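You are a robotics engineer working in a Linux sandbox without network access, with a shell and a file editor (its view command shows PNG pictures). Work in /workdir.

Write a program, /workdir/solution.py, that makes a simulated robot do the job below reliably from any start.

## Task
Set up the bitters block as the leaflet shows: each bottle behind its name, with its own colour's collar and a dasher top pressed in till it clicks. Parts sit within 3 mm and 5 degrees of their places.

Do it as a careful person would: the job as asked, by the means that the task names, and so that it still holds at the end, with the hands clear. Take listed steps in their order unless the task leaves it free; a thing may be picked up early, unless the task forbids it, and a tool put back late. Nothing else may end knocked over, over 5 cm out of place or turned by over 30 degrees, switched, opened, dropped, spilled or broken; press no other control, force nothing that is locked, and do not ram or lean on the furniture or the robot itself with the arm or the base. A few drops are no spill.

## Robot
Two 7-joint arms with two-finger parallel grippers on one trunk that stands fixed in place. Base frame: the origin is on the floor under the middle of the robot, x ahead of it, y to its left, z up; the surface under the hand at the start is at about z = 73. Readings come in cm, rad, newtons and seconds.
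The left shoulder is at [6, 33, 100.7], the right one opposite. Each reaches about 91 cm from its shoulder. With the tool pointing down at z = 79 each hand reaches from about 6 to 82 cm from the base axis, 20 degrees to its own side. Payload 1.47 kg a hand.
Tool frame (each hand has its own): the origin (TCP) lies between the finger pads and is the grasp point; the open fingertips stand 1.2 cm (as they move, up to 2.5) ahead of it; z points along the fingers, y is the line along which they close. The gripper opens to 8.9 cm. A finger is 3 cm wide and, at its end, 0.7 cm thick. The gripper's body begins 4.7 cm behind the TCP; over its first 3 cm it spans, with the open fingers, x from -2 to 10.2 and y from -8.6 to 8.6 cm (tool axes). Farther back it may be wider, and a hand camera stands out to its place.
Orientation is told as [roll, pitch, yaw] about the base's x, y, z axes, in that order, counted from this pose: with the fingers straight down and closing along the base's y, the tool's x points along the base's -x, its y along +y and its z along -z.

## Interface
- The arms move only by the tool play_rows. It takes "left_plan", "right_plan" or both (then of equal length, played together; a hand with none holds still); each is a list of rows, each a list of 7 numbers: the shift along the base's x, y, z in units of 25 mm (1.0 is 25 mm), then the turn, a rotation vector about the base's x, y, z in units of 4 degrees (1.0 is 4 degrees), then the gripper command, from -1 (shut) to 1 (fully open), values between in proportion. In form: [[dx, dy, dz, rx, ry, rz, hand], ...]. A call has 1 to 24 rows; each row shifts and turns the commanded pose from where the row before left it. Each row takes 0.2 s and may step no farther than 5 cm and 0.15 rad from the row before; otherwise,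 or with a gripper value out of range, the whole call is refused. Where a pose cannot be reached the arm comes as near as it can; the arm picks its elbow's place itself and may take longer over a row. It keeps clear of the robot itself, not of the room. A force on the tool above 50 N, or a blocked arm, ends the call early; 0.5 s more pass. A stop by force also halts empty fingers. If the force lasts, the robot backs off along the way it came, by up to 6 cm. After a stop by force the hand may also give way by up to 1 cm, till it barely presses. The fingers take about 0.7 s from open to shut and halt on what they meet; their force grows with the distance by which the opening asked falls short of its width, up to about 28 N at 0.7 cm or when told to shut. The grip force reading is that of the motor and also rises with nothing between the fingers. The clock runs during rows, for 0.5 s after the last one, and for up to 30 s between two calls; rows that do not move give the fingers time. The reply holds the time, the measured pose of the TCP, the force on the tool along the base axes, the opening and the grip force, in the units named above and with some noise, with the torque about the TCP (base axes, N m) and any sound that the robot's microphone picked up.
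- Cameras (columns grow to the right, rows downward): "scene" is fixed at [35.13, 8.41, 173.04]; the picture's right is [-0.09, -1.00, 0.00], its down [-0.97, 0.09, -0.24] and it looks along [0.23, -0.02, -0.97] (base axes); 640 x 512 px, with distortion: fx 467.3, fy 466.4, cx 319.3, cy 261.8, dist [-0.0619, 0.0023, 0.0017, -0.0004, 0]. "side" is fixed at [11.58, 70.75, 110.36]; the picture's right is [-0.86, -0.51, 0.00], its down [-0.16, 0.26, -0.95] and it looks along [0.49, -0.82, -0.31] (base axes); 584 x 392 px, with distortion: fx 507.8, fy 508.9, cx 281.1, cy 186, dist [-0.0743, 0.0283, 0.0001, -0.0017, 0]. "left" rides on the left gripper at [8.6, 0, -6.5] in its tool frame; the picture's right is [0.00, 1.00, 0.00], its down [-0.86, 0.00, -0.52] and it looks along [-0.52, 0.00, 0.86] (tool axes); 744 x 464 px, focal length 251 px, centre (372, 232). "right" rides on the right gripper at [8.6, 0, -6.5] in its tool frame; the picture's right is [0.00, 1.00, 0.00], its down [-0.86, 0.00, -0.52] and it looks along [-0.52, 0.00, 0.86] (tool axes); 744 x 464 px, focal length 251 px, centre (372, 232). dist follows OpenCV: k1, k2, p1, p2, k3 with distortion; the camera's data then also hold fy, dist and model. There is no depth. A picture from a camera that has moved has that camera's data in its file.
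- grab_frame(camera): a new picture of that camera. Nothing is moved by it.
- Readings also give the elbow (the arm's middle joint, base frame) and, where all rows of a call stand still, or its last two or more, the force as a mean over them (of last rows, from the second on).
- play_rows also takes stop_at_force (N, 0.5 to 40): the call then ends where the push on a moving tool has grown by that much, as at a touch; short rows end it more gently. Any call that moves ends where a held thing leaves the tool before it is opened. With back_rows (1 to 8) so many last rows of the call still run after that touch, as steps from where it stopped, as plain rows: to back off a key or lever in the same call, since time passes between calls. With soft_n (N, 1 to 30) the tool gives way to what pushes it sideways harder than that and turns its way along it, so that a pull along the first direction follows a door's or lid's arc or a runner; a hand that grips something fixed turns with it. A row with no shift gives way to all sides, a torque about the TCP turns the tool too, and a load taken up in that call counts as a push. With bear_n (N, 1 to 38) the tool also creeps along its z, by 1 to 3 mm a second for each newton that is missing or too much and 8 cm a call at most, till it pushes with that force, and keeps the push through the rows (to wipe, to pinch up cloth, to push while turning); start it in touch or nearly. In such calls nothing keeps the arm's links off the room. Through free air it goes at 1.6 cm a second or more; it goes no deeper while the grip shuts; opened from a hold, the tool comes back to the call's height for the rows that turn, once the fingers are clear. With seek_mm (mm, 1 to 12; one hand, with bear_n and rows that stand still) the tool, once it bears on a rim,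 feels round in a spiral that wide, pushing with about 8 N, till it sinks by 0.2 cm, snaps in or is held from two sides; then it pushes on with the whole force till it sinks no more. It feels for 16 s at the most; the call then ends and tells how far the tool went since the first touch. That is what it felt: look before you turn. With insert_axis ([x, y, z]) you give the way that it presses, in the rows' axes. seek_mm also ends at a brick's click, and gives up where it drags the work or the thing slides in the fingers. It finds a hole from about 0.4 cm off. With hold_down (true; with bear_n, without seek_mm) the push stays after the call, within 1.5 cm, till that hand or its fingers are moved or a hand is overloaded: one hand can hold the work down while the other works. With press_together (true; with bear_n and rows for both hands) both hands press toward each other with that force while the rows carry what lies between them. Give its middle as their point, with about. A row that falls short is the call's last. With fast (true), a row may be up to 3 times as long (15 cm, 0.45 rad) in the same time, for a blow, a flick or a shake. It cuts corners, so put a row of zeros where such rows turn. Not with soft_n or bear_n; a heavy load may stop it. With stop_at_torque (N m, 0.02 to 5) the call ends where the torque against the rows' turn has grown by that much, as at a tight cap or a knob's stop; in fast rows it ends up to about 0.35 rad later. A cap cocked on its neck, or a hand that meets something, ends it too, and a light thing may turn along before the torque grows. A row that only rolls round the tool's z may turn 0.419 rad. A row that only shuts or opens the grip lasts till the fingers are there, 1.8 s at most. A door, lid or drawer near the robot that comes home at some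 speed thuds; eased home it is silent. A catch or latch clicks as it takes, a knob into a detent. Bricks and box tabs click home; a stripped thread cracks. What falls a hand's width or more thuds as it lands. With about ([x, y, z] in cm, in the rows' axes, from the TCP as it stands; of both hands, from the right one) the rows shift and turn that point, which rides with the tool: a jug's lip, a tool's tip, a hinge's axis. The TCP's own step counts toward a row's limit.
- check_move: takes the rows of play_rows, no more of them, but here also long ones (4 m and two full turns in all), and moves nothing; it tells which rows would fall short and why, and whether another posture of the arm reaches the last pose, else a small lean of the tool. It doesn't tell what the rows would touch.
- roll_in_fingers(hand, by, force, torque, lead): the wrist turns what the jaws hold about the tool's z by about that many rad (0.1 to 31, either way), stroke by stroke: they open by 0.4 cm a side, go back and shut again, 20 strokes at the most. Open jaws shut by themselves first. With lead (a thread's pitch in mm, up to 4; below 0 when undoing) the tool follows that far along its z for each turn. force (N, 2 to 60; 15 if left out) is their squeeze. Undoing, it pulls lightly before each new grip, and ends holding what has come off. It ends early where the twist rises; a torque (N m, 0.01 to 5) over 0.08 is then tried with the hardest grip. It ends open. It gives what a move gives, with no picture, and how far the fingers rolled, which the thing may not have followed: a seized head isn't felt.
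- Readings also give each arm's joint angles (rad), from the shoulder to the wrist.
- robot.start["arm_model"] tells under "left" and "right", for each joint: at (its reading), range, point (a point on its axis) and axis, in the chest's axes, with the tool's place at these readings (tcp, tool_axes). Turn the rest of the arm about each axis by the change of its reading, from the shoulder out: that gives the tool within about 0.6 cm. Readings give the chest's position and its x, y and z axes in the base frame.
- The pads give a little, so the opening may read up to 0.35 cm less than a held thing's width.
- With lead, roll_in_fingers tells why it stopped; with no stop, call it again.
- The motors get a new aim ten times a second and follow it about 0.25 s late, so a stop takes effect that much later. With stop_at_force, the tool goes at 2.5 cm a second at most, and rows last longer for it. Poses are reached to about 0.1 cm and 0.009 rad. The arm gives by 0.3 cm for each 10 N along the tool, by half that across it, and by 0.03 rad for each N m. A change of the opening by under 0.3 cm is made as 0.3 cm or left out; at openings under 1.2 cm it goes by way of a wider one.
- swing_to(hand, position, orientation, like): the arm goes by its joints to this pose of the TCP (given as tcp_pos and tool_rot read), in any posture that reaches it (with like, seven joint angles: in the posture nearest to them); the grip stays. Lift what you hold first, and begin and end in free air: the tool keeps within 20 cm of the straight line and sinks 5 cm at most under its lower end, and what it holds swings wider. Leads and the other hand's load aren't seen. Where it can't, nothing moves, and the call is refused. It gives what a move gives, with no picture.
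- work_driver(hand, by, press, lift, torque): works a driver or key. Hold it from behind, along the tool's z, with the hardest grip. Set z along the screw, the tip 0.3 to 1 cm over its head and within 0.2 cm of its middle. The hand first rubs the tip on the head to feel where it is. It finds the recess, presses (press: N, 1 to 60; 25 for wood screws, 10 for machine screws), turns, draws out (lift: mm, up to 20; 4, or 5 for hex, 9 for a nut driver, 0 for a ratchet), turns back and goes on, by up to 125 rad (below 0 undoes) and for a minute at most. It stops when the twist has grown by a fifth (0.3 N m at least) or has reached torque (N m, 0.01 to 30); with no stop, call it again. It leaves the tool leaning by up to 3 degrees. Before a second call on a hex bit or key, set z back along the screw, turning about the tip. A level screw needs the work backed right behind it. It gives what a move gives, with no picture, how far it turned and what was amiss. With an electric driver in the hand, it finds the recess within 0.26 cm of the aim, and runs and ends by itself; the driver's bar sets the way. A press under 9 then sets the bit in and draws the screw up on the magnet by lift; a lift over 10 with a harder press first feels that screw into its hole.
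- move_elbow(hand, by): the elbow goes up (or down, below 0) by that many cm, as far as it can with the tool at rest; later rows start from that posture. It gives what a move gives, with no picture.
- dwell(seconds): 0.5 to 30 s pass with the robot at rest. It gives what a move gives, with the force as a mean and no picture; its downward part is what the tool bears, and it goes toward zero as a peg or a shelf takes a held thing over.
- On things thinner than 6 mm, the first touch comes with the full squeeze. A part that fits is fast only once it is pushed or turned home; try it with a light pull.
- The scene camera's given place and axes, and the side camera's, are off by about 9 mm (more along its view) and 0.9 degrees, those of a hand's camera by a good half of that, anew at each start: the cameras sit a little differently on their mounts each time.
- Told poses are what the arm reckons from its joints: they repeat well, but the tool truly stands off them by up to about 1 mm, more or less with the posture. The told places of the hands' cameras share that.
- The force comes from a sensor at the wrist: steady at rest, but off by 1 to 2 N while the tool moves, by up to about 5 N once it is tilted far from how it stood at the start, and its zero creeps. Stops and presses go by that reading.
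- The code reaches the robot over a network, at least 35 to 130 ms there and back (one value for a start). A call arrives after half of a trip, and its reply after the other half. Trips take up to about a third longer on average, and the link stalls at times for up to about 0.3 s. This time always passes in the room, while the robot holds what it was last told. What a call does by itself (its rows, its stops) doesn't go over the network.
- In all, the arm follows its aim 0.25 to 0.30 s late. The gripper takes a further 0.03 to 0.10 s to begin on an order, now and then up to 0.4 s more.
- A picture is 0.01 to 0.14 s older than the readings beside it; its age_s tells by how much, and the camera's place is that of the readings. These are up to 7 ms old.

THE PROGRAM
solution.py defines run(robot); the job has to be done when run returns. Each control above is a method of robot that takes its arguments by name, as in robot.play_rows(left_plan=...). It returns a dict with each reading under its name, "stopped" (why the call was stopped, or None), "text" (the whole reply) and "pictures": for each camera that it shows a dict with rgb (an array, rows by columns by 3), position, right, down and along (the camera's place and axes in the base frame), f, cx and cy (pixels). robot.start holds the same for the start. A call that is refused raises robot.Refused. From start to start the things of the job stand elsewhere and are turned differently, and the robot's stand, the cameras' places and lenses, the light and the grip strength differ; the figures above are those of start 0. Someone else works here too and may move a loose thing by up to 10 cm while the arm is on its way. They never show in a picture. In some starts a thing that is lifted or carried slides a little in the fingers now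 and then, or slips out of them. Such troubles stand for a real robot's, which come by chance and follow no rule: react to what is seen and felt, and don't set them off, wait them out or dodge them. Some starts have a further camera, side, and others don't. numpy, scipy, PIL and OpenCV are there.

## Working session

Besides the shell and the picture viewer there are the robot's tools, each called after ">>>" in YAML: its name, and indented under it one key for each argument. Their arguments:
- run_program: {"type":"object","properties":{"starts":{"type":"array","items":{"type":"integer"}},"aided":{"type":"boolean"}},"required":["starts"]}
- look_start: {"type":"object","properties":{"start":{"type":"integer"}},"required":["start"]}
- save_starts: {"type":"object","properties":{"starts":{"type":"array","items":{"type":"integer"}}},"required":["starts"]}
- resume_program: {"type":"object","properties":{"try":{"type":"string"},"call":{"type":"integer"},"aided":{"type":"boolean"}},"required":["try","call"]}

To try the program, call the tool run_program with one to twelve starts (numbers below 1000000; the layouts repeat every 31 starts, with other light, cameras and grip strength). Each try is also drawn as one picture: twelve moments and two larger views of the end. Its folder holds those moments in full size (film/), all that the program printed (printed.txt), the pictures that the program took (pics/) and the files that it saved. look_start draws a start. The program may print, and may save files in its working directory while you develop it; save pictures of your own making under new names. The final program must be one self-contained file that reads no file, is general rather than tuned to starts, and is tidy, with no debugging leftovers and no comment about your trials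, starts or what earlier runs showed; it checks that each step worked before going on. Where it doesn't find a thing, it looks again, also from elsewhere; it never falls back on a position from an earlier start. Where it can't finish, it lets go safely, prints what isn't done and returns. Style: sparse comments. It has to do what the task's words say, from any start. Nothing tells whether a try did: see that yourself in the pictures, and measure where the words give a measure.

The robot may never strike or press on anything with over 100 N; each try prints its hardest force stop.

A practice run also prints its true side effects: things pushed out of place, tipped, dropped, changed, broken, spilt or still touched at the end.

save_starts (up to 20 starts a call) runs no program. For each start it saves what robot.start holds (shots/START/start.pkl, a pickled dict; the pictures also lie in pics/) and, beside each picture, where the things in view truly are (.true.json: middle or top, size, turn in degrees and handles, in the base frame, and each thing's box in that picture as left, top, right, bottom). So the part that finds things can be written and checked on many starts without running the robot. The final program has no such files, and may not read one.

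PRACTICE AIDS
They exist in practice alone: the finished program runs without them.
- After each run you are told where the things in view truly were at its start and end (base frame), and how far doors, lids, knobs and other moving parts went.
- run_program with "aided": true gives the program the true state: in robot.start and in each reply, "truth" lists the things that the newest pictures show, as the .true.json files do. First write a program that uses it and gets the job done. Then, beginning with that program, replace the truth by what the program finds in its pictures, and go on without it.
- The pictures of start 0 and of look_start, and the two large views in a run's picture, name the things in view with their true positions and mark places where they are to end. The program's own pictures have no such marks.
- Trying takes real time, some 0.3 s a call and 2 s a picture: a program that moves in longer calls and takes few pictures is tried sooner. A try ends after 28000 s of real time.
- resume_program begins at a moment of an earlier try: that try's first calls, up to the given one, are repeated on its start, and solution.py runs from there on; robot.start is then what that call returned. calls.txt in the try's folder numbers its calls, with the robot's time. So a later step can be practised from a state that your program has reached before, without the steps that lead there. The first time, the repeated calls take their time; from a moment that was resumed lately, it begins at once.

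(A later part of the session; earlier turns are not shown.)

```bash
cd /workdir; sed -n 1,330p dev/p3_job.py
```

```text
# ---------------------------------------------------------------- the job

SURE, PLAIN = .38, .15
SURVEY = [((50, 24, 101), -110, 15), ((54, 12, 100), -35, 25), ((54, 0, 95), -80, 25), ((54, 2, 95), 40, 18),
          ((60, 25, 98), 20, 25)]
MIDDLE = np.array([52., 0])
SLANTS = (14, 20, 26, 32, 38, 44, 50)
SIDESTEPS = [np.zeros(3)] + [.26 * ahead(a) for a in (180, 0, 120, 300, 240, 60)]


class Seat(NamedTuple):
    """Where a thing goes: a point of its base (or of the bench), so far under the rim, and its tilt there."""
    base: Thing
    point: tuple
    depth: float = 0
    tilt: float = 0

    @property
    def pos(self):
        return self.base.world(self.point) if self.base else np.array(self.point)

    def headings(self, slant):
        return np.add((-15, 0, 15), 180 * (slant < 0)) if self.tilt else range(-180, 180, 15)

    def holding(self, thing):
        """A copy of the thing, standing in this seat."""
        other = thing.at(self.pos, np.eye(3))
        other.base = self.base
        return other


class Plan(NamedTuple):
    cost: float = np.inf
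    hand: Hand = None
    hold: Hold = None
    heading: float = 0
    slant: float = 0
    seat: Seat = None


def around(thing):
    """As far as the thing may have been moved."""
    return np.add(thing.pos[[0, 0, 1, 1]], (-16, 16, -16, 16))


class Job:
    def __init__(self, robot):
        self.robot, self.readings = robot, robot.start
        self.hands = [Hand(self, 'left'), Hand(self, 'right')]
        self.block, self.rack, self.leaflet = Block(), Rack(), Leaflet()
        self.bottles, self.collars, self.tops = ([kind(c) for c in COLOURS] for kind in (Bottle, Collar, Top))
        self.parts = self.bottles + self.collars + self.tops
        self.done, self.setbacks, self.mistakes = set(), [], []

    def known(self):
        return [t for t in (self.block, self.rack, *self.parts) if t.found]

    def resting(self):
        return [t for t in self.known() if all(t is not h.held for h in self.hands)]

    def obstacles(self, but=None):
        return [t for t in (*self.resting(), self.leaflet) if t is not but]

    def ceiling(self):
        return max([TABLE + MOUTH] + [t.corners()[:, 2].max() for t in self.resting()])

    def seat(self, thing):
        bottle = self.bottles[COLOURS.index(thing.colour)]
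        if thing is bottle:
            return Seat(self.block, (0, self.block.holes[thing.colour], HOLE_FLOOR), BLOCK_TOP - HOLE_FLOOR)
        depth = CORK if thing in self.tops else MOUTH - LEDGE
        return Seat(bottle, (0, 0, MOUTH - depth), depth)

    def is_seated(self, thing):
        seat = thing.found and thing.base and self.seat(thing)
        return bool(seat) and thing.base is seat.base and np.linalg.norm(thing.pos - seat.pos) < 1

    def could_rest(self, pos, R, thing):
        """Whether the thing has room at these places, and something to hold it up."""
        core = pos[..., None, :] + np.outer(np.linspace(.5, thing.middle, 3), R[:, 2])
        room = np.min([t.distance(core) for t in self.obstacles(thing)], (0, -1))
        drop = np.min([core[..., 2] - TABLE, self.block.distance(core), self.rack.distance(core)], (0, -1))
        return (room > .15) & (drop < max(solid[2] for solid in thing.solids) + .4)

    def room(self, thing, shift=0):
        return min(t.distance(thing.world([0, 0, thing.middle]) + shift) for t in self.obstacles(thing))

    def free_seats(self, thing):
        """The empty seats that would take the thing."""
        seats = [Seat(self.rack, (0, y, RACK_FLOOR), RACK_TOP - RACK_FLOOR) for y in SOCKETS if thing in self.tops]
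        seats.sort(key=lambda s: -s.pos[1])
        if self.block.found and (thing in self.bottles or all(map(self.is_seated, self.bottles))):
            seats += [self.seat(t) for t in self.parts if type(t) is type(thing)]
        others = [t for t in self.resting() if type(t) is type(thing) and t is not thing]
        return [s for s in seats if s.base.found and all(np.linalg.norm(t.pos - s.pos) > 1.5 for t in others)]

    # ------------------------------------------------------------ finding

    def guesses(self, thing, views, area, thorough):
        """Groups of poses to try, the likeliest group first."""
        if thing.found:
            yield [self.seat(thing).holding(thing) if self.is_seated(thing) else thing]
            if thing.base:
                return
        if thing not in self.parts:
            turns, step = (range(-60, 61, 3), .4) if thing is self.block else (range(-90, 90, 5), .8)
            central = sorted(views, key=lambda v: abs(v.tool_pos[1]))[:3]
            yield candidates(central, thing, 0, TABLE, turns, area, 3, thing, step=step)
            return
        yield from ([seat.holding(thing)] for seat in self.free_seats(thing))
        loose = Seat(None, (0, 0, 0)).holding(thing)

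        def likely(tilt, height):
            return candidates(views, loose, tilt, height, range(0, 360, 15) if tilt else [0], area, 4, thing,
                              lambda pos, R: self.could_rest(pos, R, thing))
        for level in TABLE + np.array([0, 1.7, BLOCK_TOP] if thorough else [0]):
            if thorough or thing not in self.tops:
                yield likely(0, level)
            if thorough:
                yield [guess for tilt, height in thing.lying for guess in likely(tilt, level + height)]

    def fits(self, thing, guess, views, expected):
        """The guess fitted as it would rest and, failing that, free to tilt, and how sure each is (above 0 will do)."""
        if guess.base and guess.base is not self.rack:
            trials = [(guess, SEATED, thing.lookalike)]
        elif thing in self.parts:
            trials = [(guess, TURNING, SURE) if guess.lies else (guess.at(guess.pos, np.eye(3)), ON_TABLE, SURE),
                      (guess, LOOSE if len(views) > 1 else TILTING, SURE + PLAIN)]
        else:
            trials = [(guess, TURNING, SURE)]
        for start, sigma, needed in trials:
            fitted, quality = fit(views, start, sigma, thing)
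            if thing in self.tops and guess.base in self.bottles:  # an open bottle shows its colour there
                quality -= 2 * shown(views, fitted.world(Top.face), guess.base.colour, thing)
            if thing in self.parts and not expected:
                quality *= min(max(v.pixels(fitted.corners(), thing)[1].mean() for v in views) / .7, 1)
                quality *= bool(guess.base or self.could_rest(fitted.pos, fitted.R, thing))
                quality -= .06 * sum(t is thing and np.linalg.norm(fitted.pos - pos) < 1.5 for t, pos in self.mistakes)
            if fitted.corners()[:, 2].min() > TABLE - .6:
                yield quality - needed + (.08 if expected else -PLAIN * thing.found), fitted
            if quality > SURE + PLAIN:
                return

    def sighting(self, thing, views, area=BENCH, thorough=True):
        """How sure the views make of the thing's likeliest pose, and a copy of it at that pose."""
        best = (-1, None)
        for k, guesses in enumerate(self.guesses(thing, views, area, thorough)):
            fits = [f for guess in guesses for f in self.fits(thing, guess, views, thing.found and k == 0)]
            best = max([best, *fits], key=lambda f: f[0])
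            if best[0] > (.08 if thing.found else PLAIN):
                break
        return best

    def update(self, thing, fitted):
        """Take over a fitted pose; what stands in the thing goes with it."""
        for other in self.known():
            if other.base is thing:
                self.update(other, other.at(fitted.world((other.pos - thing.pos) @ thing.R), other.R))
        thing.pos, thing.R, thing.base, thing.found = fitted.pos, fitted.R, fitted.base, True

    def adopt(self, thing, fitted, views):
        self.update(thing, fitted)
        for view in views:
            view.shade(self.known())
        if thing is self.block and len(thing.holes) < 4:
            self.name_holes(views)
            self.leaflet.stand_behind(thing)

    def locate(self, thing, views, area=BENCH, thorough=True):
        sureness, fitted = self.sighting(thing, views, area, thorough)
        if sureness > 0:
            self.adopt(thing, fitted, views)
        return sureness > 0

    def name_holes(self, views):
        strips = self.block.world([[(-3.3, y + d, BLOCK_TOP) for d in np.linspace(-1.5, 1.5, 7)] for y in HOLES])
        order = linear_sum_assignment(np.transpose([shown(views, strips, c, self.block) for c in COLOURS]), maximize=True)[1]
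        self.block.name_holes([COLOURS[k] for k in order])

    def survey(self, hand):
        """Look over the bench, and find how this hand's camera sits."""
        self.make_way(hand)
        views = []
        for pos, heading, lean in SURVEY:
            with suppress(Trouble):
                hand.travel(Pose(np.multiply(pos, (1., hand.side, 1)), heading * hand.side, lean))
            views.append(hand.look())
        views.append(hand.view(self.robot.start['pictures'][hand.name]))
        marks = (self.block, self.rack, *self.bottles, *self.collars)
        calibrate_roughly(views)
        for view in views:
            view.shade(self.known())
        seen = [s for sureness, s in (self.sighting(t, views, thorough=False) for t in marks) if sureness > -.05]
        for view in views:
            view.shade(seen)
        calibrate(views, seen, (6, 4, 3, 2, 2))
        for view in views:
            view.shade(self.known())
        for thing in (*marks, *self.tops):
            self.locate(thing, views, thorough=False)

    def lookouts(self, thing):
        """Hands and poses for a search: round where the thing was last, then all over the bench."""
        last = thing.pos[:2] if thing.pos.any() else MIDDLE
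        spots = sorted(product((40, 56, 72), (-42, -21, 0, 21, 42)), key=lambda s: np.linalg.norm(s - last))
        free = sorted((h for h in self.hands if not h.held), key=lambda h: h.parked * 15 - h.side * last[1])
        for hand in free:
            own = [last + (-3, 7), last + (-3, -7), last + (6, 0)] + [s for s in spots if s[1] * hand.side >= 0]
            for spot, turn in zip(own, cycle((-40, 40))):
                heading = hand.bearing(np.r_[spot, 0]) + turn
                pose = Pose(np.r_[spot, max(self.ceiling() + 5, 93)] - 5 * ahead(heading), heading, 22)
                if self.rate(hand, pose, None, None, 6) < 12:
                    yield hand, pose

    def search(self, thing):
        thing.found, views, best = False, [], (0, None)
        for hand, pose in self.lookouts(thing):
            self.make_way(hand)
            hand.opening = 8.9
            hand.travel(pose)
            views.append(hand.look())
            self.notice_changes(views[-1])
            if len(views) > 1:
                best = max(best, self.sighting(thing, views[-3:]), key=lambda f: f[0])
            if best[0] > np.interp(len(views), (3, 8), (PLAIN, .06)):
                return self.adopt(thing, best[1], views[-3:])
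        self.mistakes.clear()
        raise Lost(f'the {thing} is nowhere to be seen')

    def notice_changes(self, view):
        """Tells whether a loose thing in plain view has been moved."""
        changed = False
        for thing in self.resting():
            near = np.linalg.norm(thing.pos - view.pos) < 34
            if near and not thing.base and view.pixels(thing.corners(), thing)[1].mean() > .8:
                sureness, fitted = self.sighting(thing, [view], around(thing))
                if sureness > 0 and fitted.moved_from(thing):
                    self.adopt(thing, fitted, [view])
                    changed = True
        return changed

    def has_moved(self, thing, view):
        """Find the thing, and what it stands in, again in a fresh view."""
        before, chain = copy.copy(thing), [thing]
        while chain[0].base:
            chain.insert(0, chain[0].base)
        missed = [t for t in chain if not self.locate(t, [view], around(t))]
        if thing in missed:
            self.mistakes.append((missed[0], missed[0].pos))
            missed[0].found = False
            raise Trouble(f'the {missed[0]} is no longer where it was')
        return thing.moved_from(before)

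    def see_in_hand(self, hand, view):
        """Find how the held thing sits in the fingers. It may have slid down; more than that has to be plain to see."""
        thing, best = hand.held.in_fingers(), -.05
        pivot = thing.world([0, 0, hand.plan.hold.lowest + .8])
        for sigma, axes, swings in (((0, 0, .3, 0, 0, 0), np.eye(3), [0]), ((.3, .08, .3, .015, .01, 0), hand.R, [0]),
                                    ((.3, .08, .3, .015, .08, 0), hand.R, [0, .15, -.15])):
            fits = []
            for R, slide in product([rot(hand.R[:, 1] * swing) for swing in swings], (0, .35, .7)):
                start = thing.at(pivot + R @ (thing.pos - pivot) - UP * slide, R @ thing.R)
                fitted, quality = fit([view], start, sigma, hand.held, axes)
                fits.append((quality - slide / 15 - max(fitted.pos[2] - thing.pos[2] - .3, 0), fitted))
            quality, fitted = max(fits, key=lambda f: f[0])
            if quality > best + .25:
                hand.held.pos, hand.held.R = fitted.pos, fitted.R
            best = max(best, quality)
        hand.take(hand.held)

    # ------------------------------------------------------------ planning

    def rate(self, hand, pose, thing, base, opening):
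        """A cost for coming down to this pose, from the posture and from how near the arm gets to other things."""
        cost, _, arm = hand.posture(pose)
        if arm is None or pose.pos[1] * hand.side < -27:
            return np.inf
        spheres = hand_spheres(opening)
        points = np.vstack([pose.pos + spheres[:, :3] @ pose.R.T, arm[:, :3]])
        radii = np.r_[spheres[:, 3], arm[:, 3]]
        gaps = [(points[:, 2] - radii - TABLE + 1)[12:]]
        gaps += [(t.distance(points) - radii)[12 * (t is base):] for t in self.obstacles(thing)]
        gap = np.concatenate(gaps).min()
        cost += hand.posture(pose.level(max(pose.pos[2], 93)))[0]
        cost += sum(12 * np.exp(-pose.span(other, 1.5, 20) ** 2) for other in self.setbacks)
        return cost + (max(1.2 - gap, 0) / .4) ** 2 if gap > -.2 else np.inf

    def best_pose(self, hand, poses, thing, base, opening):
        """The cheapest of the poses, which may be given in any number of turns."""
        rated = []
        for pose in poses:
            off = (pose.heading - hand.bearing(pose.pos) + 180) % 360 - 180
            pose = pose._replace(heading=hand.bearing(pose.pos) + off)
            rated.append((self.rate(hand, pose, thing, base, opening) + (off / 120) ** 2, pose))
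        return cheapest(rated)

    def grips(self, thing, holds, slants):
        """The ways to come at the thing, each at its best heading."""
        options = [(range(-180, 180, 15), slant) for slant in slants]
        if thing.lies and ANYHOW not in holds:
            options = [([thing.azimuth + turn], lean + side * thing.tilt) for turn, side in ((0, 1), (180, -1))
                       for lean in range(-30, 46, 5) if abs(lean + side * thing.tilt) > 12]
        for hand, hold, (headings, slant) in product(self.hands, holds, options):
            poses = [grasp(thing, hold, h, slant) for h in headings]
            cost, pose = self.best_pose(hand, poses, thing, thing.base, hold.opening)
            if cost < 40:
                strain = (pose.lean / 25 if thing.lies else (slant - 24) / 15) ** 2
                yield Plan(cost + strain + .5 * hand.parked, hand, hold, pose.heading, slant)

    def plan(self, thing, seat):
        """The best grip for bringing the thing to the seat."""
        plans = [Plan()]
        for plan in self.grips(thing, thing.holds if seat.tilt else thing.holds[:1], SLANTS):
            if plan.slant > 0 or not seat.base:
                poses = [grasp(thing.at(seat.pos, turned(h, np.sign(plan.slant) * seat.tilt)), plan.hold, h, plan.slant)
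                         for h in seat.headings(plan.slant)]
                cost = self.best_pose(plan.hand, poses, thing, seat.base, plan.hold.opening)[0]
                plans.append(plan._replace(cost=plan.cost + cost, seat=seat))
        return cheapest(plans)

    def resting_places(self, thing):
        """Free places that both hands reach: one to stand in, one to lie in."""
        spots = np.array([(x, y, TABLE + .5) for x in range(40, 60) for y in range(-18, 19)], float)
        room = np.min([t.distance(spots) for t in self.obstacles(thing)], 0)
        x, y, _ = spots[np.argmax(np.minimum(room, 8) - .1 * np.linalg.norm(spots[:, :2] - MIDDLE, axis=1))]
        tilt, height = thing.lying[0]
        standing = [Seat(None, (x, y, TABLE))]
        if thing in self.tops:
```

```bash
cd /workdir; sed -n 331,600p dev/p3_job.py; cat dev/log.py dev/drops.py dev/edge.py dev/shifts.py; cat tmp/replay.py
```

```text
            standing = sorted((s for s in self.free_seats(thing) if s.base is self.rack), key=lambda s: abs(s.pos[1]))[:1]
        return standing + [Seat(None, (x - thing.middle / 2, y, TABLE + height), 0, tilt)]

    def route(self, thing):
        """Straight to the thing's seat if that goes well, else by way of a place where it can be taken anew."""
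        plans = [self.plan(thing, self.seat(thing))]
        for rest in self.resting_places(thing):
            worthwhile = thing.lies or not rest.tilt and np.linalg.norm(rest.pos - thing.pos) > 6
            if worthwhile and cheapest(plans).cost > 14:
                plan = self.plan(thing, rest)
                plans.append(plan._replace(cost=plan.cost + 10))
        if not thing.base and thing not in self.bottles and cheapest(plans).cost > 14:
            detour = 14 if self.room(thing) < 3.5 else 60
            plans += [p._replace(cost=p.cost + detour) for p in self.grips(thing, [ANYHOW], (-9, -3, 3, 9))]
        return cheapest(plans)

    def clear_height(self, hand, pose):
        """The least height at which the hand and its load, in this pose, are well over everything."""
        load = hand.in_hand.corners()[::2]
        spheres = np.vstack([hand_spheres(hand.plan.hold.width), np.c_[load, np.zeros(len(load))]])
        levels = np.arange(TABLE, TABLE + 31, .75)
        points = pose.level(0).pos + spheres[:, :3] @ pose.R.T + levels[:, None, None] * UP
        near = [t for t in self.obstacles() if t.distance(points[0]).min() < 12 or t is self.leaflet]
        gaps = np.min([points[..., 2] - TABLE - 2] + [t.distance(points) for t in near], 0) - spheres[:, 3]
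        return levels[(gaps < 1.2).any(1)].max(initial=TABLE) + .75

    def low_way(self, hand, goal):
        """A way to the goal that has the load no higher than need be."""
        options = []
        vias = [(hand.pos + goal.pos) / 2] + [goal.pos + self.block.R[:, 0] * d for d in (-9, 8)]
        for cost, way in sorted(hand.ways(goal, vias, 12), key=lambda w: w[0])[:5]:
            z = maximum_filter1d([self.clear_height(hand, p) for p in way], 3)
            z[0], z[-1] = max(z[0], hand.pos[2]), max(z[-1], goal.pos[2])
            z = np.minimum(np.maximum.accumulate(z), np.maximum.accumulate(z[::-1])[::-1])
            way = [p.level(height) for p, height in zip(way, z)]
            options.append((cost + z.mean() + 50 * any(hand.posture(p)[0] == np.inf for p in way), way + [goal]))
        return cheapest(options)[1]

    # ------------------------------------------------------------ handling

    def make_way(self, hand):
        for other in self.hands:
            if other is not hand and not other.parked:
                self.rise(other)
                other.park()
        hand.parked = False

    def rise(self, hand):
        """Straight up, till the fingers and their load are over everything."""
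        height = self.ceiling() + 1.5 + max(3, np.linalg.norm(hand.in_hand.pos) if hand.held else 0)
        if hand.pos[2] < height - .5:
            hand.move(hand.pose.level(height))

    def approach(self, thing, plan):
        """Come right over the thing, looking twice. Returns the pose for the grip, or None if things have changed."""
        if plan.cost == np.inf:
            raise Lost(f'the {thing} is out of reach')
        hand = plan.hand
        self.make_way(hand)
        hand.opening = plan.hold.opening
        pose = grasp(thing, plan.hold, plan.heading, plan.slant)
        self.setbacks.append(pose)
        for go, height in ((hand.travel, max(self.ceiling() + 5, pose.pos[2] + 6)), (hand.move, pose.pos[2] + 3.5)):
            go(pose.level(height))
            view = hand.look()
            if self.has_moved(thing, view) | self.notice_changes(view):
                return self.rise(hand)
            pose = grasp(thing, plan.hold, plan.heading, plan.slant)
        if thing.lies:
            hand.move(pose.level(hand.pos[2]))
        hand.align(pose.pos)
        return pose

    def shut_on(self, thing, plan):
        """Tells whether the thing was still there to be gripped as planned."""
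        hand, pose = plan.hand, self.approach(thing, plan)
        if not pose:
            self.setbacks.pop()
            return False
        hand.shift((pose.pos - hand.pos) * UP, .5, stop_at_force=4)
        if hand.pos[2] > pose.pos[2] + .8:
            raise Trouble(f'the fingers met something on their way down to the {thing}')
        hand.grip(0)
        return True

    def draw_out(self, thing, plan):
        """Grip a small thing whichever way it lies, and draw it over the bench to where there is more room."""
        def cost(way):
            return self.rate(hand, hand.pose.moved(way), thing, None, ANYHOW.width) - 3 * min(self.room(thing, way), 6) \
                + .3 * np.linalg.norm((thing.pos + way)[:2] - MIDDLE)
        if self.shut_on(thing, plan):
            hand, start = plan.hand, plan.hand.pos
            hand.shift(min((5 * ahead(a) for a in range(0, 360, 15)), key=cost) + .1 * UP, .5, stop_at_force=8)
            thing.pos, thing.found = thing.pos + hand.pos - start, False
            hand.grip(ANYHOW.opening)
            self.rise(hand)

    def pick(self, thing, plan):
        """Tells whether the thing is in the hand."""
        hand = plan.hand
        if not self.shut_on(thing, plan):
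            return False
        middle = thing.world([0, 0, plan.hold.lowest])
        thing.pos, thing.base = thing.pos - hand.R[:, 1] * ((middle - hand.pos) @ hand.R[:, 1]), None
        hand.plan, hand.clicked = plan, False
        hand.take(thing)
        hand.check_hold()
        self.setbacks.pop()
        return True

    def carry(self, hand, seat):
        """Bring the held thing over the seat, by what the camera shows of the two."""
        thing = hand.held
        self.make_way(hand)
        for _ in range(4):
            poses = [hand.carrying(seat.pos, seat.tilt, h) for h in seat.headings(hand.slant)]
            cost, goal = self.best_pose(hand, poses, thing, seat.base, hand.plan.hold.opening)
            if cost == np.inf:
                raise Trouble(f'the {thing} cannot be brought to its place as it is held')
            back = (seat.base in (self.rack, *self.bottles)) * (2 * UP - (3 + goal.lean / 25) * ahead(goal.heading))
            hand.move(*self.low_way(hand, goal.moved(UP * (seat.depth + 1.3) + back)))
            view = hand.look()
            self.see_in_hand(hand, view)
            if not seat.base or not self.has_moved(seat.base, view):
                hand.move(hand.carrying(seat.pos + UP * (seat.depth + 1), seat.tilt, goal.heading))
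                return goal
        raise Trouble(f'the {seat.base} does not stay where it is')

    def lower(self, hand, seat):
        """Down till it touches; tells how far over the seat that is."""
        hand.shift(UP * (seat.pos[2] - hand.held.pos[2] - .7), .22, stop_at_force=5 if seat.base else 3)
        hand.check_hold()
        return hand.held.pos[2] - seat.pos[2]

    def insert(self, hand, seat):
        """Tells whether the held thing went in. Where it stays on the rim, it is lifted and tried a little to one side;
        but not a bottle, which swings in the fingers then and needs a new look."""
        for step in SIDESTEPS[:1 if hand.held in self.bottles else None]:
            hand.align(seat.pos + turned(hand.heading) @ step, hand.in_hand.pos)
            if self.lower(hand, seat) < .5 or not seat.base:
                return True
            hand.bear(8)
            if self.lower(hand, seat) < min(seat.depth / 2, 1):
                return True
            hand.shift(.7 * UP)
        return False

    def place(self, hand, seat):
        thing, goal = hand.held, self.carry(hand, seat)
        if not self.insert(hand, seat):
            self.setbacks.append(goal)
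            raise Trouble(f'the {thing} did not go in')
        clean = np.linalg.norm(thing.pos - seat.pos) < .55
        hand.held, thing.base = None, seat.base
        thing.pos, thing.R = seat.pos, turned(thing.azimuth, seat.tilt)
        hand.grip(hand.plan.hold.opening)
        self.rise(hand)
        self.has_moved(thing, hand.look())
        thing.found = clean  # else it gets a closer look

    def press(self, top):
        """Push on the cap, with the spout between the fingers; tells whether it has clicked."""
        plan = cheapest([Plan(), *self.grips(top, [SHOULDERS], SLANTS[1:5])])
        hand, pose = plan.hand, self.approach(top, plan)
        if not pose:
            return False
        hand.grip(SHOULDERS.width)
        if not hand.shift((pose.pos - hand.pos - .95) * UP, .3, stop_at_force=4):
            self.mistakes.append((top, top.pos))
            top.found = False
            raise Trouble(f'the {top} is not on its bottle')
        axis = unit(-UP - .15 * ahead(hand.bearing(hand.pos)))  # the arm gives outward under load
        for force in (16, 27, 38, 46):
            if force < 40:
                hand.bear(force, axis)
            else:
                hand.shift(.7 * axis, .1)
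            if any(h.clicked for h in self.hands):
                break
        hand.shift(axis * -max(hand.force[2], 0) / 11, .7)
        hand.grip(SHOULDERS.opening)
        self.rise(hand)
        return any(h.clicked for h in self.hands)

    def recover(self, put_down):
        """Get clear after a trouble. What is still held stays in the hand, unless it is to be put down."""
        for hand in self.hands:
            for rest in self.resting_places(hand.held) if put_down and hand.holds() else ():
                with suppress(Trouble):
                    if hand.holds() and (rest.tilt or hand.plan.hold is hand.held.holds[0]):
                        self.place(hand, rest)
            with suppress(Trouble):
                if hand.held and not hand.holds():
                    hand.held.found, hand.held = False, None
                    hand.grip(min(max(hand.plan.hold.opening, hand.reading('width') + 1), 8.9))
                if hand.held:
                    hand.shift(3.5 * UP)
                else:
                    self.rise(hand)

    def attempt(self, thing):
        """Go on with the thing from where it is; tells whether it is in place now."""
        seat = self.seat(thing)
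        for needed in (self.block, seat.base, thing.base, thing):
            if needed and not needed.found:
                self.search(needed)
        hand = next((h for h in self.hands if h.held), None)
        if hand:
            self.place(hand, hand.plan.seat)
        elif not self.is_seated(thing):
            plan = self.route(thing)
            if plan.hold is ANYHOW:
                self.draw_out(thing, plan)
            elif self.pick(thing, plan):
                self.place(plan.hand, plan.seat)
        return self.is_seated(thing) and (thing not in self.tops or self.press(thing))

    def install(self, thing):
        for hand in self.hands:
            hand.clicked = False
        for turn in range(12):
            try:
                if self.attempt(thing):
                    return self.done.add(thing)
            except Trouble as trouble:
                print(f'Trouble: {trouble}.')
                self.recover(put_down=turn % 3 == 2 or isinstance(trouble, Lost))
                if isinstance(trouble, Lost):
                    return

    def work(self):
        for hand in self.hands:
            self.survey(hand)
        for thing in (self.block, self.rack, *self.parts):
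            if not thing.found:
                with suppress(Lost if thing is not self.block else ()):
                    self.search(thing)
        for step in (self.bottles, self.collars, self.tops):
            for thing in step * 2:
                if thing not in self.done:
                    self.install(thing)
            if not self.done.issuperset(step):
                raise Trouble('a step is left unfinished')

    def finish(self):
        self.recover(put_down=True)
        for hand in self.hands:
            with suppress(Trouble):
                hand.park()


def run(robot):
    job = Job(robot)
    try:
        job.work()
    except Trouble as trouble:
        print(f'Giving up: {trouble}.')
    job.finish()
    left = [str(t) for t in job.parts if t not in job.done]
    print(f'Not done: {", ".join(left)}.' if left else 'The bitters block is set up.')


# ---- development logging
import time as _time
np.set_printoptions(precision=2, suppress=True, linewidth=220, legacy='1.25')
_f = open('log.txt', 'w')
_S = {'truth': [], 'job': None, 'n': 0}
def log(*a):
    j = _S['job']
    print('%6.1f' % (j.readings['clock'] if j else 0), *a, file=_f, flush=True)
def _true(t):
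    nm = {Block: 'bitters block', Rack: 'dasher drying rack', Bottle: f'{t.colour} dasher bottle', Collar: f'{t.colour} collar', Top: 'dasher top'}[type(t)]
    mid = t.world([0, 0, {Block: 2, Rack: 1, Bottle: 5.7, Collar: .65, Top: 2.1}[type(t)]])
    c = [x for x in _S['truth'] if x['name'] == nm]
    if not c: return ''
    x = min(c, key=lambda x: np.linalg.norm(mid - x['centre']))
    return 'err %s tilt %.0f/%s' % (mid - x['centre'], t.tilt, x['tilt'])
class _Robot:
    def __init__(s, r): s.r = r; s.start = r.start; s.Refused = r.Refused
    def __getattr__(s, k):
        def call(**kw):
            _S['n'] += 1
            try: out = getattr(s.r, k)(**kw)
            except s.Refused as e:
                log('REFUSED', k, e); raise
            if out.get('truth') is not None and out.get('pictures'): _S['truth'] = out['truth']
            if k == 'grab_frame': pass
            elif k == 'check_move': log('  #%d check' % _S['n'], out['text'][:300])
            else:
                h = kw.get('hand') or ('left' if 'left_plan' in kw else 'right')
                extra = {a: str(b).replace('stopped in ', '').replace('the force on the tool changed by as much as was asked', 'touch').split(';')[0][:90] for a, b in out.items() if not a.startswith(('left_', 'right_', 'chest', 'stopped in', 'stops so')) and 'joints allow' not in a and a not in ('text', 'clock', 'pictures', 'truth') and b}
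                log('  #%d %s' % (_S['n'], k[:4]), h[0], len(kw.get(h + '_plan', [])), {a: b for a, b in kw.items() if 'plan' not in a and k != 'swing_to'} or '', np.array(out[h + '_tcp_pos']), 'F', np.array(out[h + '_contact_force']), 'w', out[h + '_width'], 'j', np.round(out[h + '_joint angles'], 1), extra or '')
            return out
        return call
def _wrap(cls, name, before=None, after=None):
    f = getattr(cls, name)
    def g(*a, **k):
        if before: log(before(*a, **k))
        t0 = _time.time()
        try: r = f(*a, **k)
        except Trouble as e:
            log('TROUBLE', name, e); raise
        if after: log(after(r, *a, **k), '(%.1fs)' % (_time.time() - t0))
        return r
    setattr(cls, name, g)
_fit = fit
def fit(*a, **k):
    r = _fit(*a, **k); _S.setdefault('q', []).append(round(r[1], 2)); return r
def _q():
    q = _S.pop('q', []); return sorted(q)[::-1][:4], len(q)
_wrap(Job, 'sighting', after=lambda r, s, t, *a, **k: f' sight {t} {r[0]:.2f} {r[1].pos if r[1] else None} {r[1] and r[1].base} q {_q()} {_true(r[1]) if r[1] else ""}')
_wrap(Job, 'low_way', after=lambda r, s, h, g: f' way z {[round(p.pos[2]) for p in r[::3]]} via {r[12].pos[:2]} lean {r[12].lean:.0f}')
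_wrap(Job, 'see_in_hand', after=lambda r, s, h, v: f' in hand {h.in_hand.pos} axis {h.in_hand.R[:, 2]} q {_q()} {_true(h.held)}')
_wrap(Job, 'plan', after=lambda r, s, t, seat: f'PLAN {t} to {seat.base} tilt {seat.tilt}: {r.cost:.1f} {r.hand and r.hand.name} w {r.hold and r.hold.width} heading {r.heading:.0f} slant {r.slant:.0f}')
_wrap(Job, 'pick', after=lambda r, s, t, p: f' picked {r} {p.hand.in_hand.pos if r else ""}')
_wrap(Job, 'lower', after=lambda r, s, h, seat: f' lowered {r:.2f} {h.held.pos - seat.pos} heading {h.heading:.0f} lean {h.lean:.0f}')
_wrap(Job, 'press', after=lambda r, s, t: f' pressed {r}')
_wrap(Job, 'survey', after=lambda r, s, h: f'SURVEY {h.name} {h.mount[:3]} {np.degrees(h.mount[3:])}')
_wrap(Job, 'search', before=lambda s, t: f'SEARCH {t}')
_wrap(Job, 'attempt')
_wrap(Job, 'insert', after=lambda r, s, h, seat: f' inserted {r}')
import pickle as _pk
_looks = open('looks.pkl', 'wb')
_look = Hand.look
def _l(h):
    v = _look(h); j = h.job; _S['k'] = _S.get('k', -1) + 1
    things = [j.block, j.rack, *j.parts]
    def st(t): return (t.pos.copy(), t.R.copy(), t.found, things.index(t.base) if t.base else None)
    _pk.dump(dict(k=_S['k'], n=_S['n'], hand=h.name, mount=h.mount.copy(), gain=h.gain, readings={a: b for a, b in j.readings.items() if a not in ('pictures', 'truth', 'arm_model')},
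                  things=[st(t) for t in things], holes=list(j.block.holes), held=things.index(h.held) if h.held else None, truth=_S['truth'], heading=h.heading, lean=h.lean), _looks); _looks.flush()
    log('  look k=%d' % _S['k']); return v
Hand.look = _l
_init = Job.__init__
def _i(s, r): _init(s, r); _S['job'] = s
Job.__init__ = _i
_run = run
def run(robot):
    try: _run(_Robot(robot))
    except Exception:
        import traceback; log(traceback.format_exc()); raise


# ---- development: let go of things on purpose, to exercise the recovery
_rng = None
_dropped = set()
_low = Job.low_way
_KINDS = (Bottle, Collar, Top)
def _drop_way(s, hand, goal):
    global _rng
    if _rng is None: _rng = np.random.default_rng(int(abs(s.robot.start['left_tcp_pos'][0] * 1000) + s.robot.start['pictures']['left']['rgb'][::50, ::50].sum()))
    way = _low(s, hand, goal); t = hand.held
    if t not in _dropped and isinstance(t, _KINDS) and _rng.random() < .35:
        _dropped.add(t)
        k = 0 if _rng.random() < .5 else _rng.integers(1, len(way))
        hand.move(*way[:k + 1])
        v = (way[min(k + 2, len(way) - 1)].pos - way[k].pos) if k else UP * 0
        v = unit(v) * (1.2 if k else 0)
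        hand.play([[*(v / 2.5), 0, 0, 0, (hand.plan.hold.width + .8) / 4.45 - 1]] * (2 if k else 1))
        log(f'DROP {t} k {k} from {t.pos}')
        hand.grip(0)
        raise Trouble('dropped on purpose')
    return way
Job.low_way = _drop_way


# ---- development: let tops fall beside the rack, to exercise the recovery
_rng = np.random.default_rng()
_count = {}
_low = Job.low_way
def _edge_way(s, hand, goal):
    t = hand.held
    if isinstance(t, Top) and _count.get(t, 0) < 2 and hand.plan.hold is Top.holds[0] and hand.plan.seat.base is not s.rack:
        for _ in range(60):
            pos = s.rack.world([_rng.choice((-1, 1)) * _rng.uniform(2, 3.3), _rng.uniform(-9, 9), _rng.uniform(1.2, 2.6)])
            pose = hand.carrying(pos, _rng.uniform(0, 30), _rng.uniform(-120, 120))
            if s.rate(hand, pose, t, None, 3.7) < 5 and s.room(t.at(pos, np.eye(3)), 0) > .1 and min(o.distance(pos + UP * 2) for o in s.tops if o is not t) > 2 and s.rack.distance(pos) > .5:
                _count[t] = _count.get(t, 0) + 1
                hand.move(*_low(s, hand, pose.moved(UP * 2.5))); hand.move(pose)
                hand.grip(3.7)
                log(f'DROP {t} k 0 from {t.pos}')
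                raise Trouble('dropped on purpose')
    return _low(s, hand, goal)
Job.low_way = _edge_way
_wrap(Job, 'draw_out', before=lambda s, t, p: f'DRAW {t} {p.cost:.1f} {p.hand.name} {p.heading:.0f} {p.slant} room {s.room(t):.1f}', after=lambda r, s, t, p: f' drawn room {s.room(t):.1f}')


# ---- development: spoil what the program believes, as if someone had moved the thing
_rng2 = np.random.default_rng(); _shifted = set()
def _shift(s, t):
    while t.base: t = t.base
    for _ in range(50):
        d = ahead(_rng2.uniform(0, 360)) * _rng2.uniform(2, 10)
        new = t.at(t.pos + d, turned(_rng2.uniform(-15, 15)) @ t.R)
        if t not in s.parts or min(o.distance(new.corners()).min() for o in s.obstacles(t)) > 1.5:
            log(f'SHIFT {t} - {d}'); return s.update(t, new)
_route, _carry = Job.route, Job.carry
def _r(s, t):
    if t not in _shifted and _rng2.random() < .4: _shift(s, t)
    _shifted.add(t); return _route(s, t)
def _c(s, h, seat):
    if seat.base and (h.held, 0) not in _shifted and _rng2.random() < .2: _shift(s, seat.base)
    _shifted.add((h.held, 0)); return _carry(s, h, seat)
Job.route, Job.carry = _r, _c
import sys; sys.path.insert(0,'/workdir/dev')
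import sol; from sol import *; import pickle,glob,json,time
from common import start
np.set_printoptions(precision=2,suppress=True,linewidth=200,legacy='1.25')
class R: pass
_st=start(0)
def looks(run):
    d='/workdir/runs/'+run; L=[]
    with open(d+'/looks.pkl','rb') as f:
        while True:
            try: L.append(pickle.load(f))
            except EOFError: break
    F=[f for f in sorted(glob.glob(d+'/pics/*.png'),key=lambda f:int(f.split('/')[-1].split('_')[0])) if not f.split('/')[-1].startswith('000')]
    for l,f in zip(L,F): l['file']=f; assert l['hand'] in f
    for h in ('left','right'):
        m=[l for l in L if l['hand']==h]
        for l in m: l['final_mount']=m[-1]['mount']
    return L
def picture(f):
    p=json.load(open(f[:-3]+'json')); p['rgb']=cv2.imread(f)[:,:,::-1]; return p
def state(l,final=True):
    r=R(); r.start=_st; j=Job(r); j.readings=l['readings']; T=[j.block,j.rack,*j.parts]
    for t,(p,Rm,fo,b) in zip(T,l['things']): t.pos,t.R,t.found,t.base=p,Rm,fo,(T[b] if b is not None else None)
    if len(l['holes'])==4: j.block.name_holes(l['holes'])
    h=j.hands[l['hand']=='right']; h.mount=l['final_mount' if final else 'mount'].copy(); h.gain=l['gain']; h.heading,h.lean=l['heading'],l['lean']
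    if l["held"] is not None: h.take(T[l["held"]]); h.plan=Plan(hold=h.held.holds[0])
    v=h.view(picture(l['file'])); v.shade(j.known())
    return j,h,v
def true(l,t):
    nm={Block:'bitters block',Rack:'dasher drying rack',Bottle:f'{t.colour} dasher bottle',Collar:f'{t.colour} collar',Top:'dasher top'}[type(t)]
    mid=t.world([0,0,{Block:2,Rack:1,Bottle:5.7,Collar:.65,Top:2.1}[type(t)]])
    c=[x for x in l['truth'] if x['name']==nm]
    if not c: return np.full(3,np.nan)
    x=min(c,key=lambda x:np.linalg.norm(mid-x['centre'])); return mid-x['centre']
def draw(view,things,centre,half=60,Z=4,text='',owners=None,gain=1.4,dots=True):
    im=np.clip(view.img*gain,0,255).astype(np.uint8)[:,:,::-1]
    lo=np.round(view.project(np.array(centre,float))[0]-half)
    out=cv2.warpAffine(im,np.array([[Z,0,-lo[0]*Z],[0,Z,-lo[1]*Z]],float),(int(2*half*Z),)*2,flags=cv2.INTER_CUBIC)
    for th,ow in zip(things,owners or things):
        for part in th.parts:
            o=view.outline(th,part,ow)
            if o is None or not dots: continue
            off,cl=view.edges(o[0],o[1],part.look,2.5)
            for p,n,f,c in zip(o[0],o[1],off,cl):
                cv2.circle(out,tuple(np.int32((p-lo)*Z)),1,(255,255,0) if c>.5 and abs(f)<1 else (255,0,255),-1)
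    out=np.ascontiguousarray(out[::-1,::-1]); cv2.putText(out,text,(4,16),0,.5,(0,255,255),1); return out
def grid(L,cols,f='/workdir/tmp/m0.png'):
    while len(L)%cols: L=L+[L[0]*0]
    cv2.imwrite(f,np.vstack([np.hstack(L[i:i+cols]) for i in range(0,len(L),cols)]))
```

```bash
cd /workdir; ls runs | tail -20; ls tmp; cat tmp/seg.sh; cat tmp/a9.py; grep -n -E "DROP|TROUBLE|DRAW|SEARCH|picked|PLAN" runs/021_start45/log.txt | tail -60
```

```text
019_start112
019_start113
019_start114
019_start115
019_start116
019_start117
020_start32
020_start33
020_start34
020_start35
020_start36
020_start37
020_start38
020_start39
021_start40
021_start41
021_start42
021_start43
021_start44
021_start45
a.py
a1.py
a2.py
a3.pkl
a3.py
a4.pkl
a4.py
a5.pkl
a5.py
a6.py
a7.py
a8.pkl
a8.py
a9.py
al.py
b.py
c.py
cal.py
cal2.py
common.py
cue.pkl
cue.py
d1.py
d2.py
d3.py
fp.pkl
fp.py
inhand.pkl
inhand.py
inhand2.py
m0.png
m1.png
m2.png
m3.png
mis.py
miss.py
mont.py
mountL.pkl
mounts.pkl
moved.py
o1.txt
o2.txt
p2_old.py
p3_old.py
planall.py
post.py
rel.pkl
rel.py
rel2.py
replay.py
seatq.py
seatq2.py
seatq3.py
seg.sh
slack.pkl
slack.py
sum.sh
t1.py
t2.py
t3.py
track.py
up.pkl
up.py
v.png
v2.png
v3.png
#!/bin/bash
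# seg.sh RUN_startS t0 t1 regex-of-sights
awk -v a=$2 -v b=$3 '$1>=a && $1<=b' /workdir/runs/$1/log.txt | awk -v r="$4" '!/ way z/ && (!/ sight / || $0 ~ r)' | sed -E "s/ j \[[^]]*\]//; s/, .insert_axis.: \[[^]]*\]//; s/\{'stopped': 'row [0-9]+ \(\w+ hand\): touch'\}/T/; s/\{'stop_at_force': ([0-9]+)\}/s\1/; s/ \([0-9.]+s\)$//; s/the \w+ tool went since the first touch/went/; s/  +/ /g" | cut -c1-170
import sys,os; sys.path.insert(0,'/workdir/tmp')
from replay import *
rng=np.random.default_rng(0)
for run in ('020_start35','020_start33','020_start38'):
    l=looks(run)[-1]; j,h,v=state(l); t=j.tops[3]; t.base=None; t.found=True
    for hh in j.hands: hh.held=None
    for n in range(14):
        wall=(j.rack,j.block)[n%3==2]; hx,hy=wall.solids[0][:2]
        side=rng.choice((-1,1)) if wall is j.rack else -1
        az=rng.uniform(0,360) if n%2 else np.degrees(np.arctan2(wall.R[1,1],wall.R[0,1]))+rng.choice((0,180))+rng.uniform(-15,15)
        t.R=turned(az,67); t.pos=wall.world([side*8,rng.uniform(-hy,hy)*.8,.51])
        out=wall.R[:,0]*side; t.pos=t.pos-out*(((t.corners()-wall.pos)@out).min()-hx-.02)
        if min(o.distance(t.corners()).min() for o in j.obstacles(t))<-.1: continue
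        r=j.route(t); p=cheapest([Plan(), *j.grips(t, [ANYHOW], (-9, -3, 3, 9))])
        print(run,wall,side,'rel az %4.0f'%np.degrees(np.arccos(ahead(az)@out)),t.pos,'route %.1f'%r.cost,r.hold and r.hold.width,'| draw %.1f'%p.cost,p.hand and p.hand.name,round(p.heading),p.slant)
988:1201.7 DROP green top k 0 from [50.89  4.4  74.54]
989:1201.7 TROUBLE attempt dropped on purpose
992:1204.3 SEARCH green top
1003:1218.8 PLAN green top to green bottle tilt 0: 6.5 right w 2.48 heading 0 slant 26 (1.6s)
1017:1234.8  picked True [-1.88 -0.    4.04] (20.8s)
1022:1241.7 DROP green top k 0 from [50.37  3.03 75.02]
1023:1241.7 TROUBLE attempt dropped on purpose
1026:1244.3 SEARCH green top
1035:1252.1 PLAN green top to green bottle tilt 0: 10.9 left w 2.48 heading 9 slant 95 (0.6s)
1048:1267.8  picked True [-2.92 -0.01  1.37] (19.7s)
1087:1304.0 PLAN blue top to blue bottle tilt 0: 0.4 left w 2.48 heading -105 slant 26 (1.6s)
1099:1315.5  picked True [-1.78  0.    4.06] (14.2s)
1105:1325.6 DROP blue top k 0 from [42.88 -9.25 75.16]
1106:1325.6 TROUBLE attempt dropped on purpose
1109:1328.4 SEARCH blue top
1120:1345.4 PLAN blue top to blue bottle tilt 0: 2.1 left w 2.48 heading -152 slant 47 (0.8s)
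1133:1365.5  picked False  (25.5s)
1134:1365.5 PLAN blue top to blue bottle tilt 0: 2.6 left w 2.48 heading -142 slant 55 (0.6s)
1138:1367.3 TROUBLE pick the blue top is no longer where it was
1139:1367.3 TROUBLE attempt the blue top is no longer where it was
1140:1367.3 SEARCH blue top
1152:1387.5 PLAN blue top to blue bottle tilt 0: 5.8 left w 2.48 heading -152 slant 67 (0.8s)
1169:1408.9  picked True [-3.02 -0.01  2.62] (24.0s)
1174:1415.2 DROP blue top k 0 from [43.21 -7.6  75.03]
1175:1415.2 TROUBLE attempt dropped on purpose
1178:1418.0 SEARCH blue top
1188:1434.4 PLAN blue top to blue bottle tilt 0: 4.0 left w 2.48 heading -109 slant 60 (1.3s)
1199:1449.0 TROUBLE pick the blue top is no longer where it was
1200:1449.0 TROUBLE attempt the blue top is no longer where it was
1202:1451.7 SEARCH blue top
1213:1469.3 PLAN blue top to blue bottle tilt 0: 3.7 left w 2.48 heading -70 slant 60 (1.1s)
1227:1487.2  picked True [-2.62 -0.01  3.7 ] (22.1s)
1297:1554.7 SEARCH blue top
1337:1644.6 PLAN blue top to blue bottle tilt 0: 19.1 right w 2.48 heading 135 slant 14 (0.8s)
1338:1644.6 PLAN blue top to rack tilt 0: 19.3 right w 2.48 heading 135 slant 14 (0.8s)
1344:1658.8  picked False  (19.2s)
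1345:1658.8 PLAN blue top to blue bottle tilt 0: inf None w None heading 0 slant 0 (0.1s)
1346:1658.8 PLAN blue top to rack tilt 0: inf None w None heading 0 slant 0 (0.1s)
1347:1658.8 PLAN blue top to None tilt 67: 11.5 right w 0.7 heading 31 slant 77 (0.2s)
1351:1665.5 TROUBLE pick the blue top is no longer where it was
1352:1665.5 TROUBLE attempt the blue top is no longer where it was
1353:1665.5 SEARCH blue top
1465:1814.6 SEARCH red top
1494:1864.5 PLAN red top to red bottle tilt 0: inf None w None heading 0 slant 0 (0.2s)
1495:1864.5 PLAN red top to rack tilt 0: inf None w None heading 0 slant 0 (0.2s)
1496:1864.5 PLAN red top to None tilt 67: inf None w None heading 0 slant 0 (0.3s)
1497:1864.5 TROUBLE pick the red top is out of reach
1498:1864.5 TROUBLE attempt the red top is out of reach
1499:1864.5 PLAN orange top to orange bottle tilt 0: inf None w None heading 0 slant 0 (0.1s)
1500:1864.5 PLAN orange top to rack tilt 0: inf None w None heading 0 slant 0 (0.1s)
1501:1864.5 PLAN orange top to None tilt 67: inf None w None heading 0 slant 0 (0.3s)
1502:1864.5 TROUBLE pick the orange top is out of reach
1503:1864.5 TROUBLE attempt the orange top is out of reach
1740:2134.5 TROUBLE press the blue top is no longer where it was
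1741:2134.5 TROUBLE attempt the blue top is no longer where it was
1742:2134.5 SEARCH blue top
1775:2200.3 PLAN blue top to blue bottle tilt 0: inf None w None heading 0 slant 0 (0.2s)
1776:2200.3 PLAN blue top to rack tilt 0: inf None w None heading 0 slant 0 (0.2s)
1777:2200.3 PLAN blue top to None tilt 67: 15.4 right w 0.7 heading 162 slant 60 (0.3s)
1778:2200.3 DRAW blue top 14.3 right 90 -9 room 1.3
```

```bash
cd /workdir; grep -n -E "DROP|TROUBLE|DRAW|SEARCH|picked|pressed" runs/021_start44/log.txt | tail -90; cat tmp/a8.py
```

```text
592: 567.1 SEARCH green top
618: 596.6  picked True [-2.57 -0.    3.58] (17.5s)
624: 610.2 DROP green top k 0 from [49.22 -9.24 74.31]
625: 610.2 TROUBLE attempt dropped on purpose
628: 613.2 SEARCH green top
666: 665.6 DRAW green top 18.0 right 90 -9 room 1.0
686: 686.8 SEARCH green top
724: 738.3 TROUBLE pick the green top is not in the fingers
725: 738.3 TROUBLE attempt the green top is not in the fingers
728: 741.3 SEARCH green top
777: 801.0 TROUBLE pick the green top is not in the fingers
778: 801.0 TROUBLE attempt the green top is not in the fingers
781: 804.0 SEARCH green top
817: 851.3 TROUBLE pick the green top is not in the fingers
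818: 851.3 TROUBLE attempt the green top is not in the fingers
821: 854.1 SEARCH green top
878: 944.1 TROUBLE pick the green top is not in the fingers
879: 944.1 TROUBLE attempt the green top is not in the fingers
882: 946.9 SEARCH green top
921: 995.7 TROUBLE pick the green top is not in the fingers
922: 995.7 TROUBLE attempt the green top is not in the fingers
925: 998.7 SEARCH green top
964:1048.9 TROUBLE pick the green top is not in the fingers
965:1048.9 TROUBLE attempt the green top is not in the fingers
968:1051.9 SEARCH green top
1017:1128.6 TROUBLE pick the green top is not in the fingers
1018:1128.6 TROUBLE attempt the green top is not in the fingers
1021:1131.6 SEARCH green top
1067:1198.0 TROUBLE pick the green top is not in the fingers
1068:1198.0 TROUBLE attempt the green top is not in the fingers
1071:1200.8 SEARCH green top
1119:1268.3 TROUBLE pick the green top is not in the fingers
1120:1268.3 TROUBLE attempt the green top is not in the fingers
1128:1274.3 TROUBLE pick the blue top is no longer where it was
1129:1274.3 TROUBLE attempt the blue top is no longer where it was
1130:1274.3 SEARCH blue top
1171:1339.2 TROUBLE pick the blue top is no longer where it was
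1172:1339.2 TROUBLE attempt the blue top is no longer where it was
1174:1341.9 SEARCH blue top
1218:1405.5  picked True [-2.27  0.01  4.39] (25.1s)
1223:1412.8 DROP blue top k 0 from [48.63 -5.   75.12]
1224:1412.8 TROUBLE attempt dropped on purpose
1227:1415.6 SEARCH blue top
1253:1437.0  picked True [-2.52  0.01  3.74] (14.2s)
1259:1449.3 DROP blue top k 0 from [42.83 -8.27 75.32]
1260:1449.3 TROUBLE attempt dropped on purpose
1263:1452.1 SEARCH blue top
1287:1488.6  picked False  (17.2s)
1306:1500.5  picked True [-2.51 -0.    3.7 ] (12.5s)
1356:1555.4 TROUBLE lower the blue top is not in the fingers
1357:1555.4 TROUBLE insert the blue top is not in the fingers
1358:1555.4 TROUBLE attempt the blue top is not in the fingers
1361:1557.8 SEARCH blue top
1388:1591.8  pressed True (23.4s)
1405:1612.5 TROUBLE pick the orange top is not in the fingers
1406:1612.5 TROUBLE attempt the orange top is not in the fingers
1409:1615.5 SEARCH orange top
1434:1644.4  picked True [-2.79  0.    3.35] (11.1s)
1440:1654.3 DROP orange top k 0 from [42.97 -6.46 74.85]
1441:1654.3 TROUBLE attempt dropped on purpose
1444:1657.1 SEARCH orange top
1466:1678.1  picked True [-2.57 -0.01  3.68] (10.7s)
1486:1700.4 TROUBLE lower the orange top is not in the fingers
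1487:1700.4 TROUBLE insert the orange top is not in the fingers
1488:1700.4 TROUBLE attempt the orange top is not in the fingers
1491:1702.6 SEARCH orange top
1513:1729.7  picked True [-2.52 -0.    3.82] (16.8s)
1563:1779.4 SEARCH orange top
1586:1803.3  pressed True (21.0s)
1587:1803.3 SEARCH green top
1631:1868.8 TROUBLE pick the green top is not in the fingers
1632:1868.8 TROUBLE attempt the green top is not in the fingers
1635:1871.7 SEARCH green top
1676:1940.0 TROUBLE pick the green top is not in the fingers
1677:1940.0 TROUBLE attempt the green top is not in the fingers
1680:1943.3 SEARCH green top
1720:2011.6 TROUBLE pick the green top is not in the fingers
1721:2011.6 TROUBLE attempt the green top is not in the fingers
1724:2014.6 SEARCH green top
1763:2077.5 TROUBLE pick the green top is not in the fingers
1764:2077.5 TROUBLE attempt the green top is not in the fingers
1767:2080.5 SEARCH green top
1803:2128.5 TROUBLE pick the green top is not in the fingers
1804:2128.5 TROUBLE attempt the green top is not in the fingers
1807:2131.5 SEARCH green top
1842:2174.1 TROUBLE pick the green top is not in the fingers
1843:2174.1 TROUBLE attempt the green top is not in the fingers
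1846:2177.1 SEARCH green top
1873:2211.9 TROUBLE pick the green top is out of reach
1874:2211.9 TROUBLE attempt the green top is out of reach
import sys,os,re; sys.path.insert(0,'/workdir/tmp')
from replay import *
from multiprocessing import Pool
keep=lambda p: p[:,2]>3.6
def variants(c):
    sil=Part(lathe(BOTTLE[2:]),'any',keep=keep); col=Part(lathe(BOTTLE[2:]),c,keep=keep)
    body=Part(lathe(BOTTLE[2:]),'any',keep=lambda p:(p[:,2]>3.6)&(p[:,2]<8))
    return {'cur':Bottle.upper,'sil':[sil],'col':[col],'sil+col':[sil,col],'col+mouth':[col,Bottle.upper[1]],'cur+col':Bottle.upper+[col],
     'low8.6':[sil,Part([circle(.75,8.6)],'dark')],'low9.5':[sil,Part([circle(.75,9.5)],'dark')],'r.68':[sil,Part([circle(.68,MOUTH)],'dark')],'r.6':[sil,Part([circle(.6,MOUTH)],'dark')]}
def one(run):
    out=[]
    for l in looks(os.path.basename(run)):
        if l['held'] is None or l['held']<6: continue
        j,h,v=state(l); held=h.held; b=j.bottles[COLOURS.index(held.colour)]
        if not j.is_seated(b) or np.linalg.norm((held.pos-b.pos)[:2])>8 or held.lies: continue
        if not j.locate(j.block,[v],around(j.block)): continue
        g=j.seat(b).holding(b); eb=true(l,j.block); H=turned(h.heading)
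        r={'none':(true(l,g)[:2],0)}
        for k,parts in variants(b.colour).items():
            g2=copy.copy(g); g2.upper=parts
            f,q=fit([v],g2,SEATED,b); r[k]=(true(l,f)[:2],q)
        if np.isnan(r['none'][0]).any() or np.isnan(eb).any(): continue
        out.append((type(held).__name__,b.colour,r,eb[:2],true(l,held)[:2],run,l['k'],h.heading,h.name))
    return out
if __name__=='__main__':
    runs=[r for p in sys.argv[1:] for r in sorted(glob.glob(f'runs/{p}*'))]
    with Pool(2) as p: R=[x for o in p.map(one,runs) for x in o]
    pickle.dump(R,open('tmp/a8.pkl','wb'))
    for kind in ('Collar','Top'):
        S=[r for r in R if r[0]==kind]; print(kind,len(S))
        for k in S[0][2]:
            a=np.array([np.linalg.norm(r[2][k][0]) for r in S]); b=np.array([np.linalg.norm(r[2][k][0]-r[3]) for r in S]); q=np.array([r[2][k][1] for r in S])
            print(f'  {k:10s} abs',np.percentile(a,[50,90,98,100]),'rel',np.percentile(b,[50,90,98,100]),'q',np.percentile(q,[0,2,10,50]))
```

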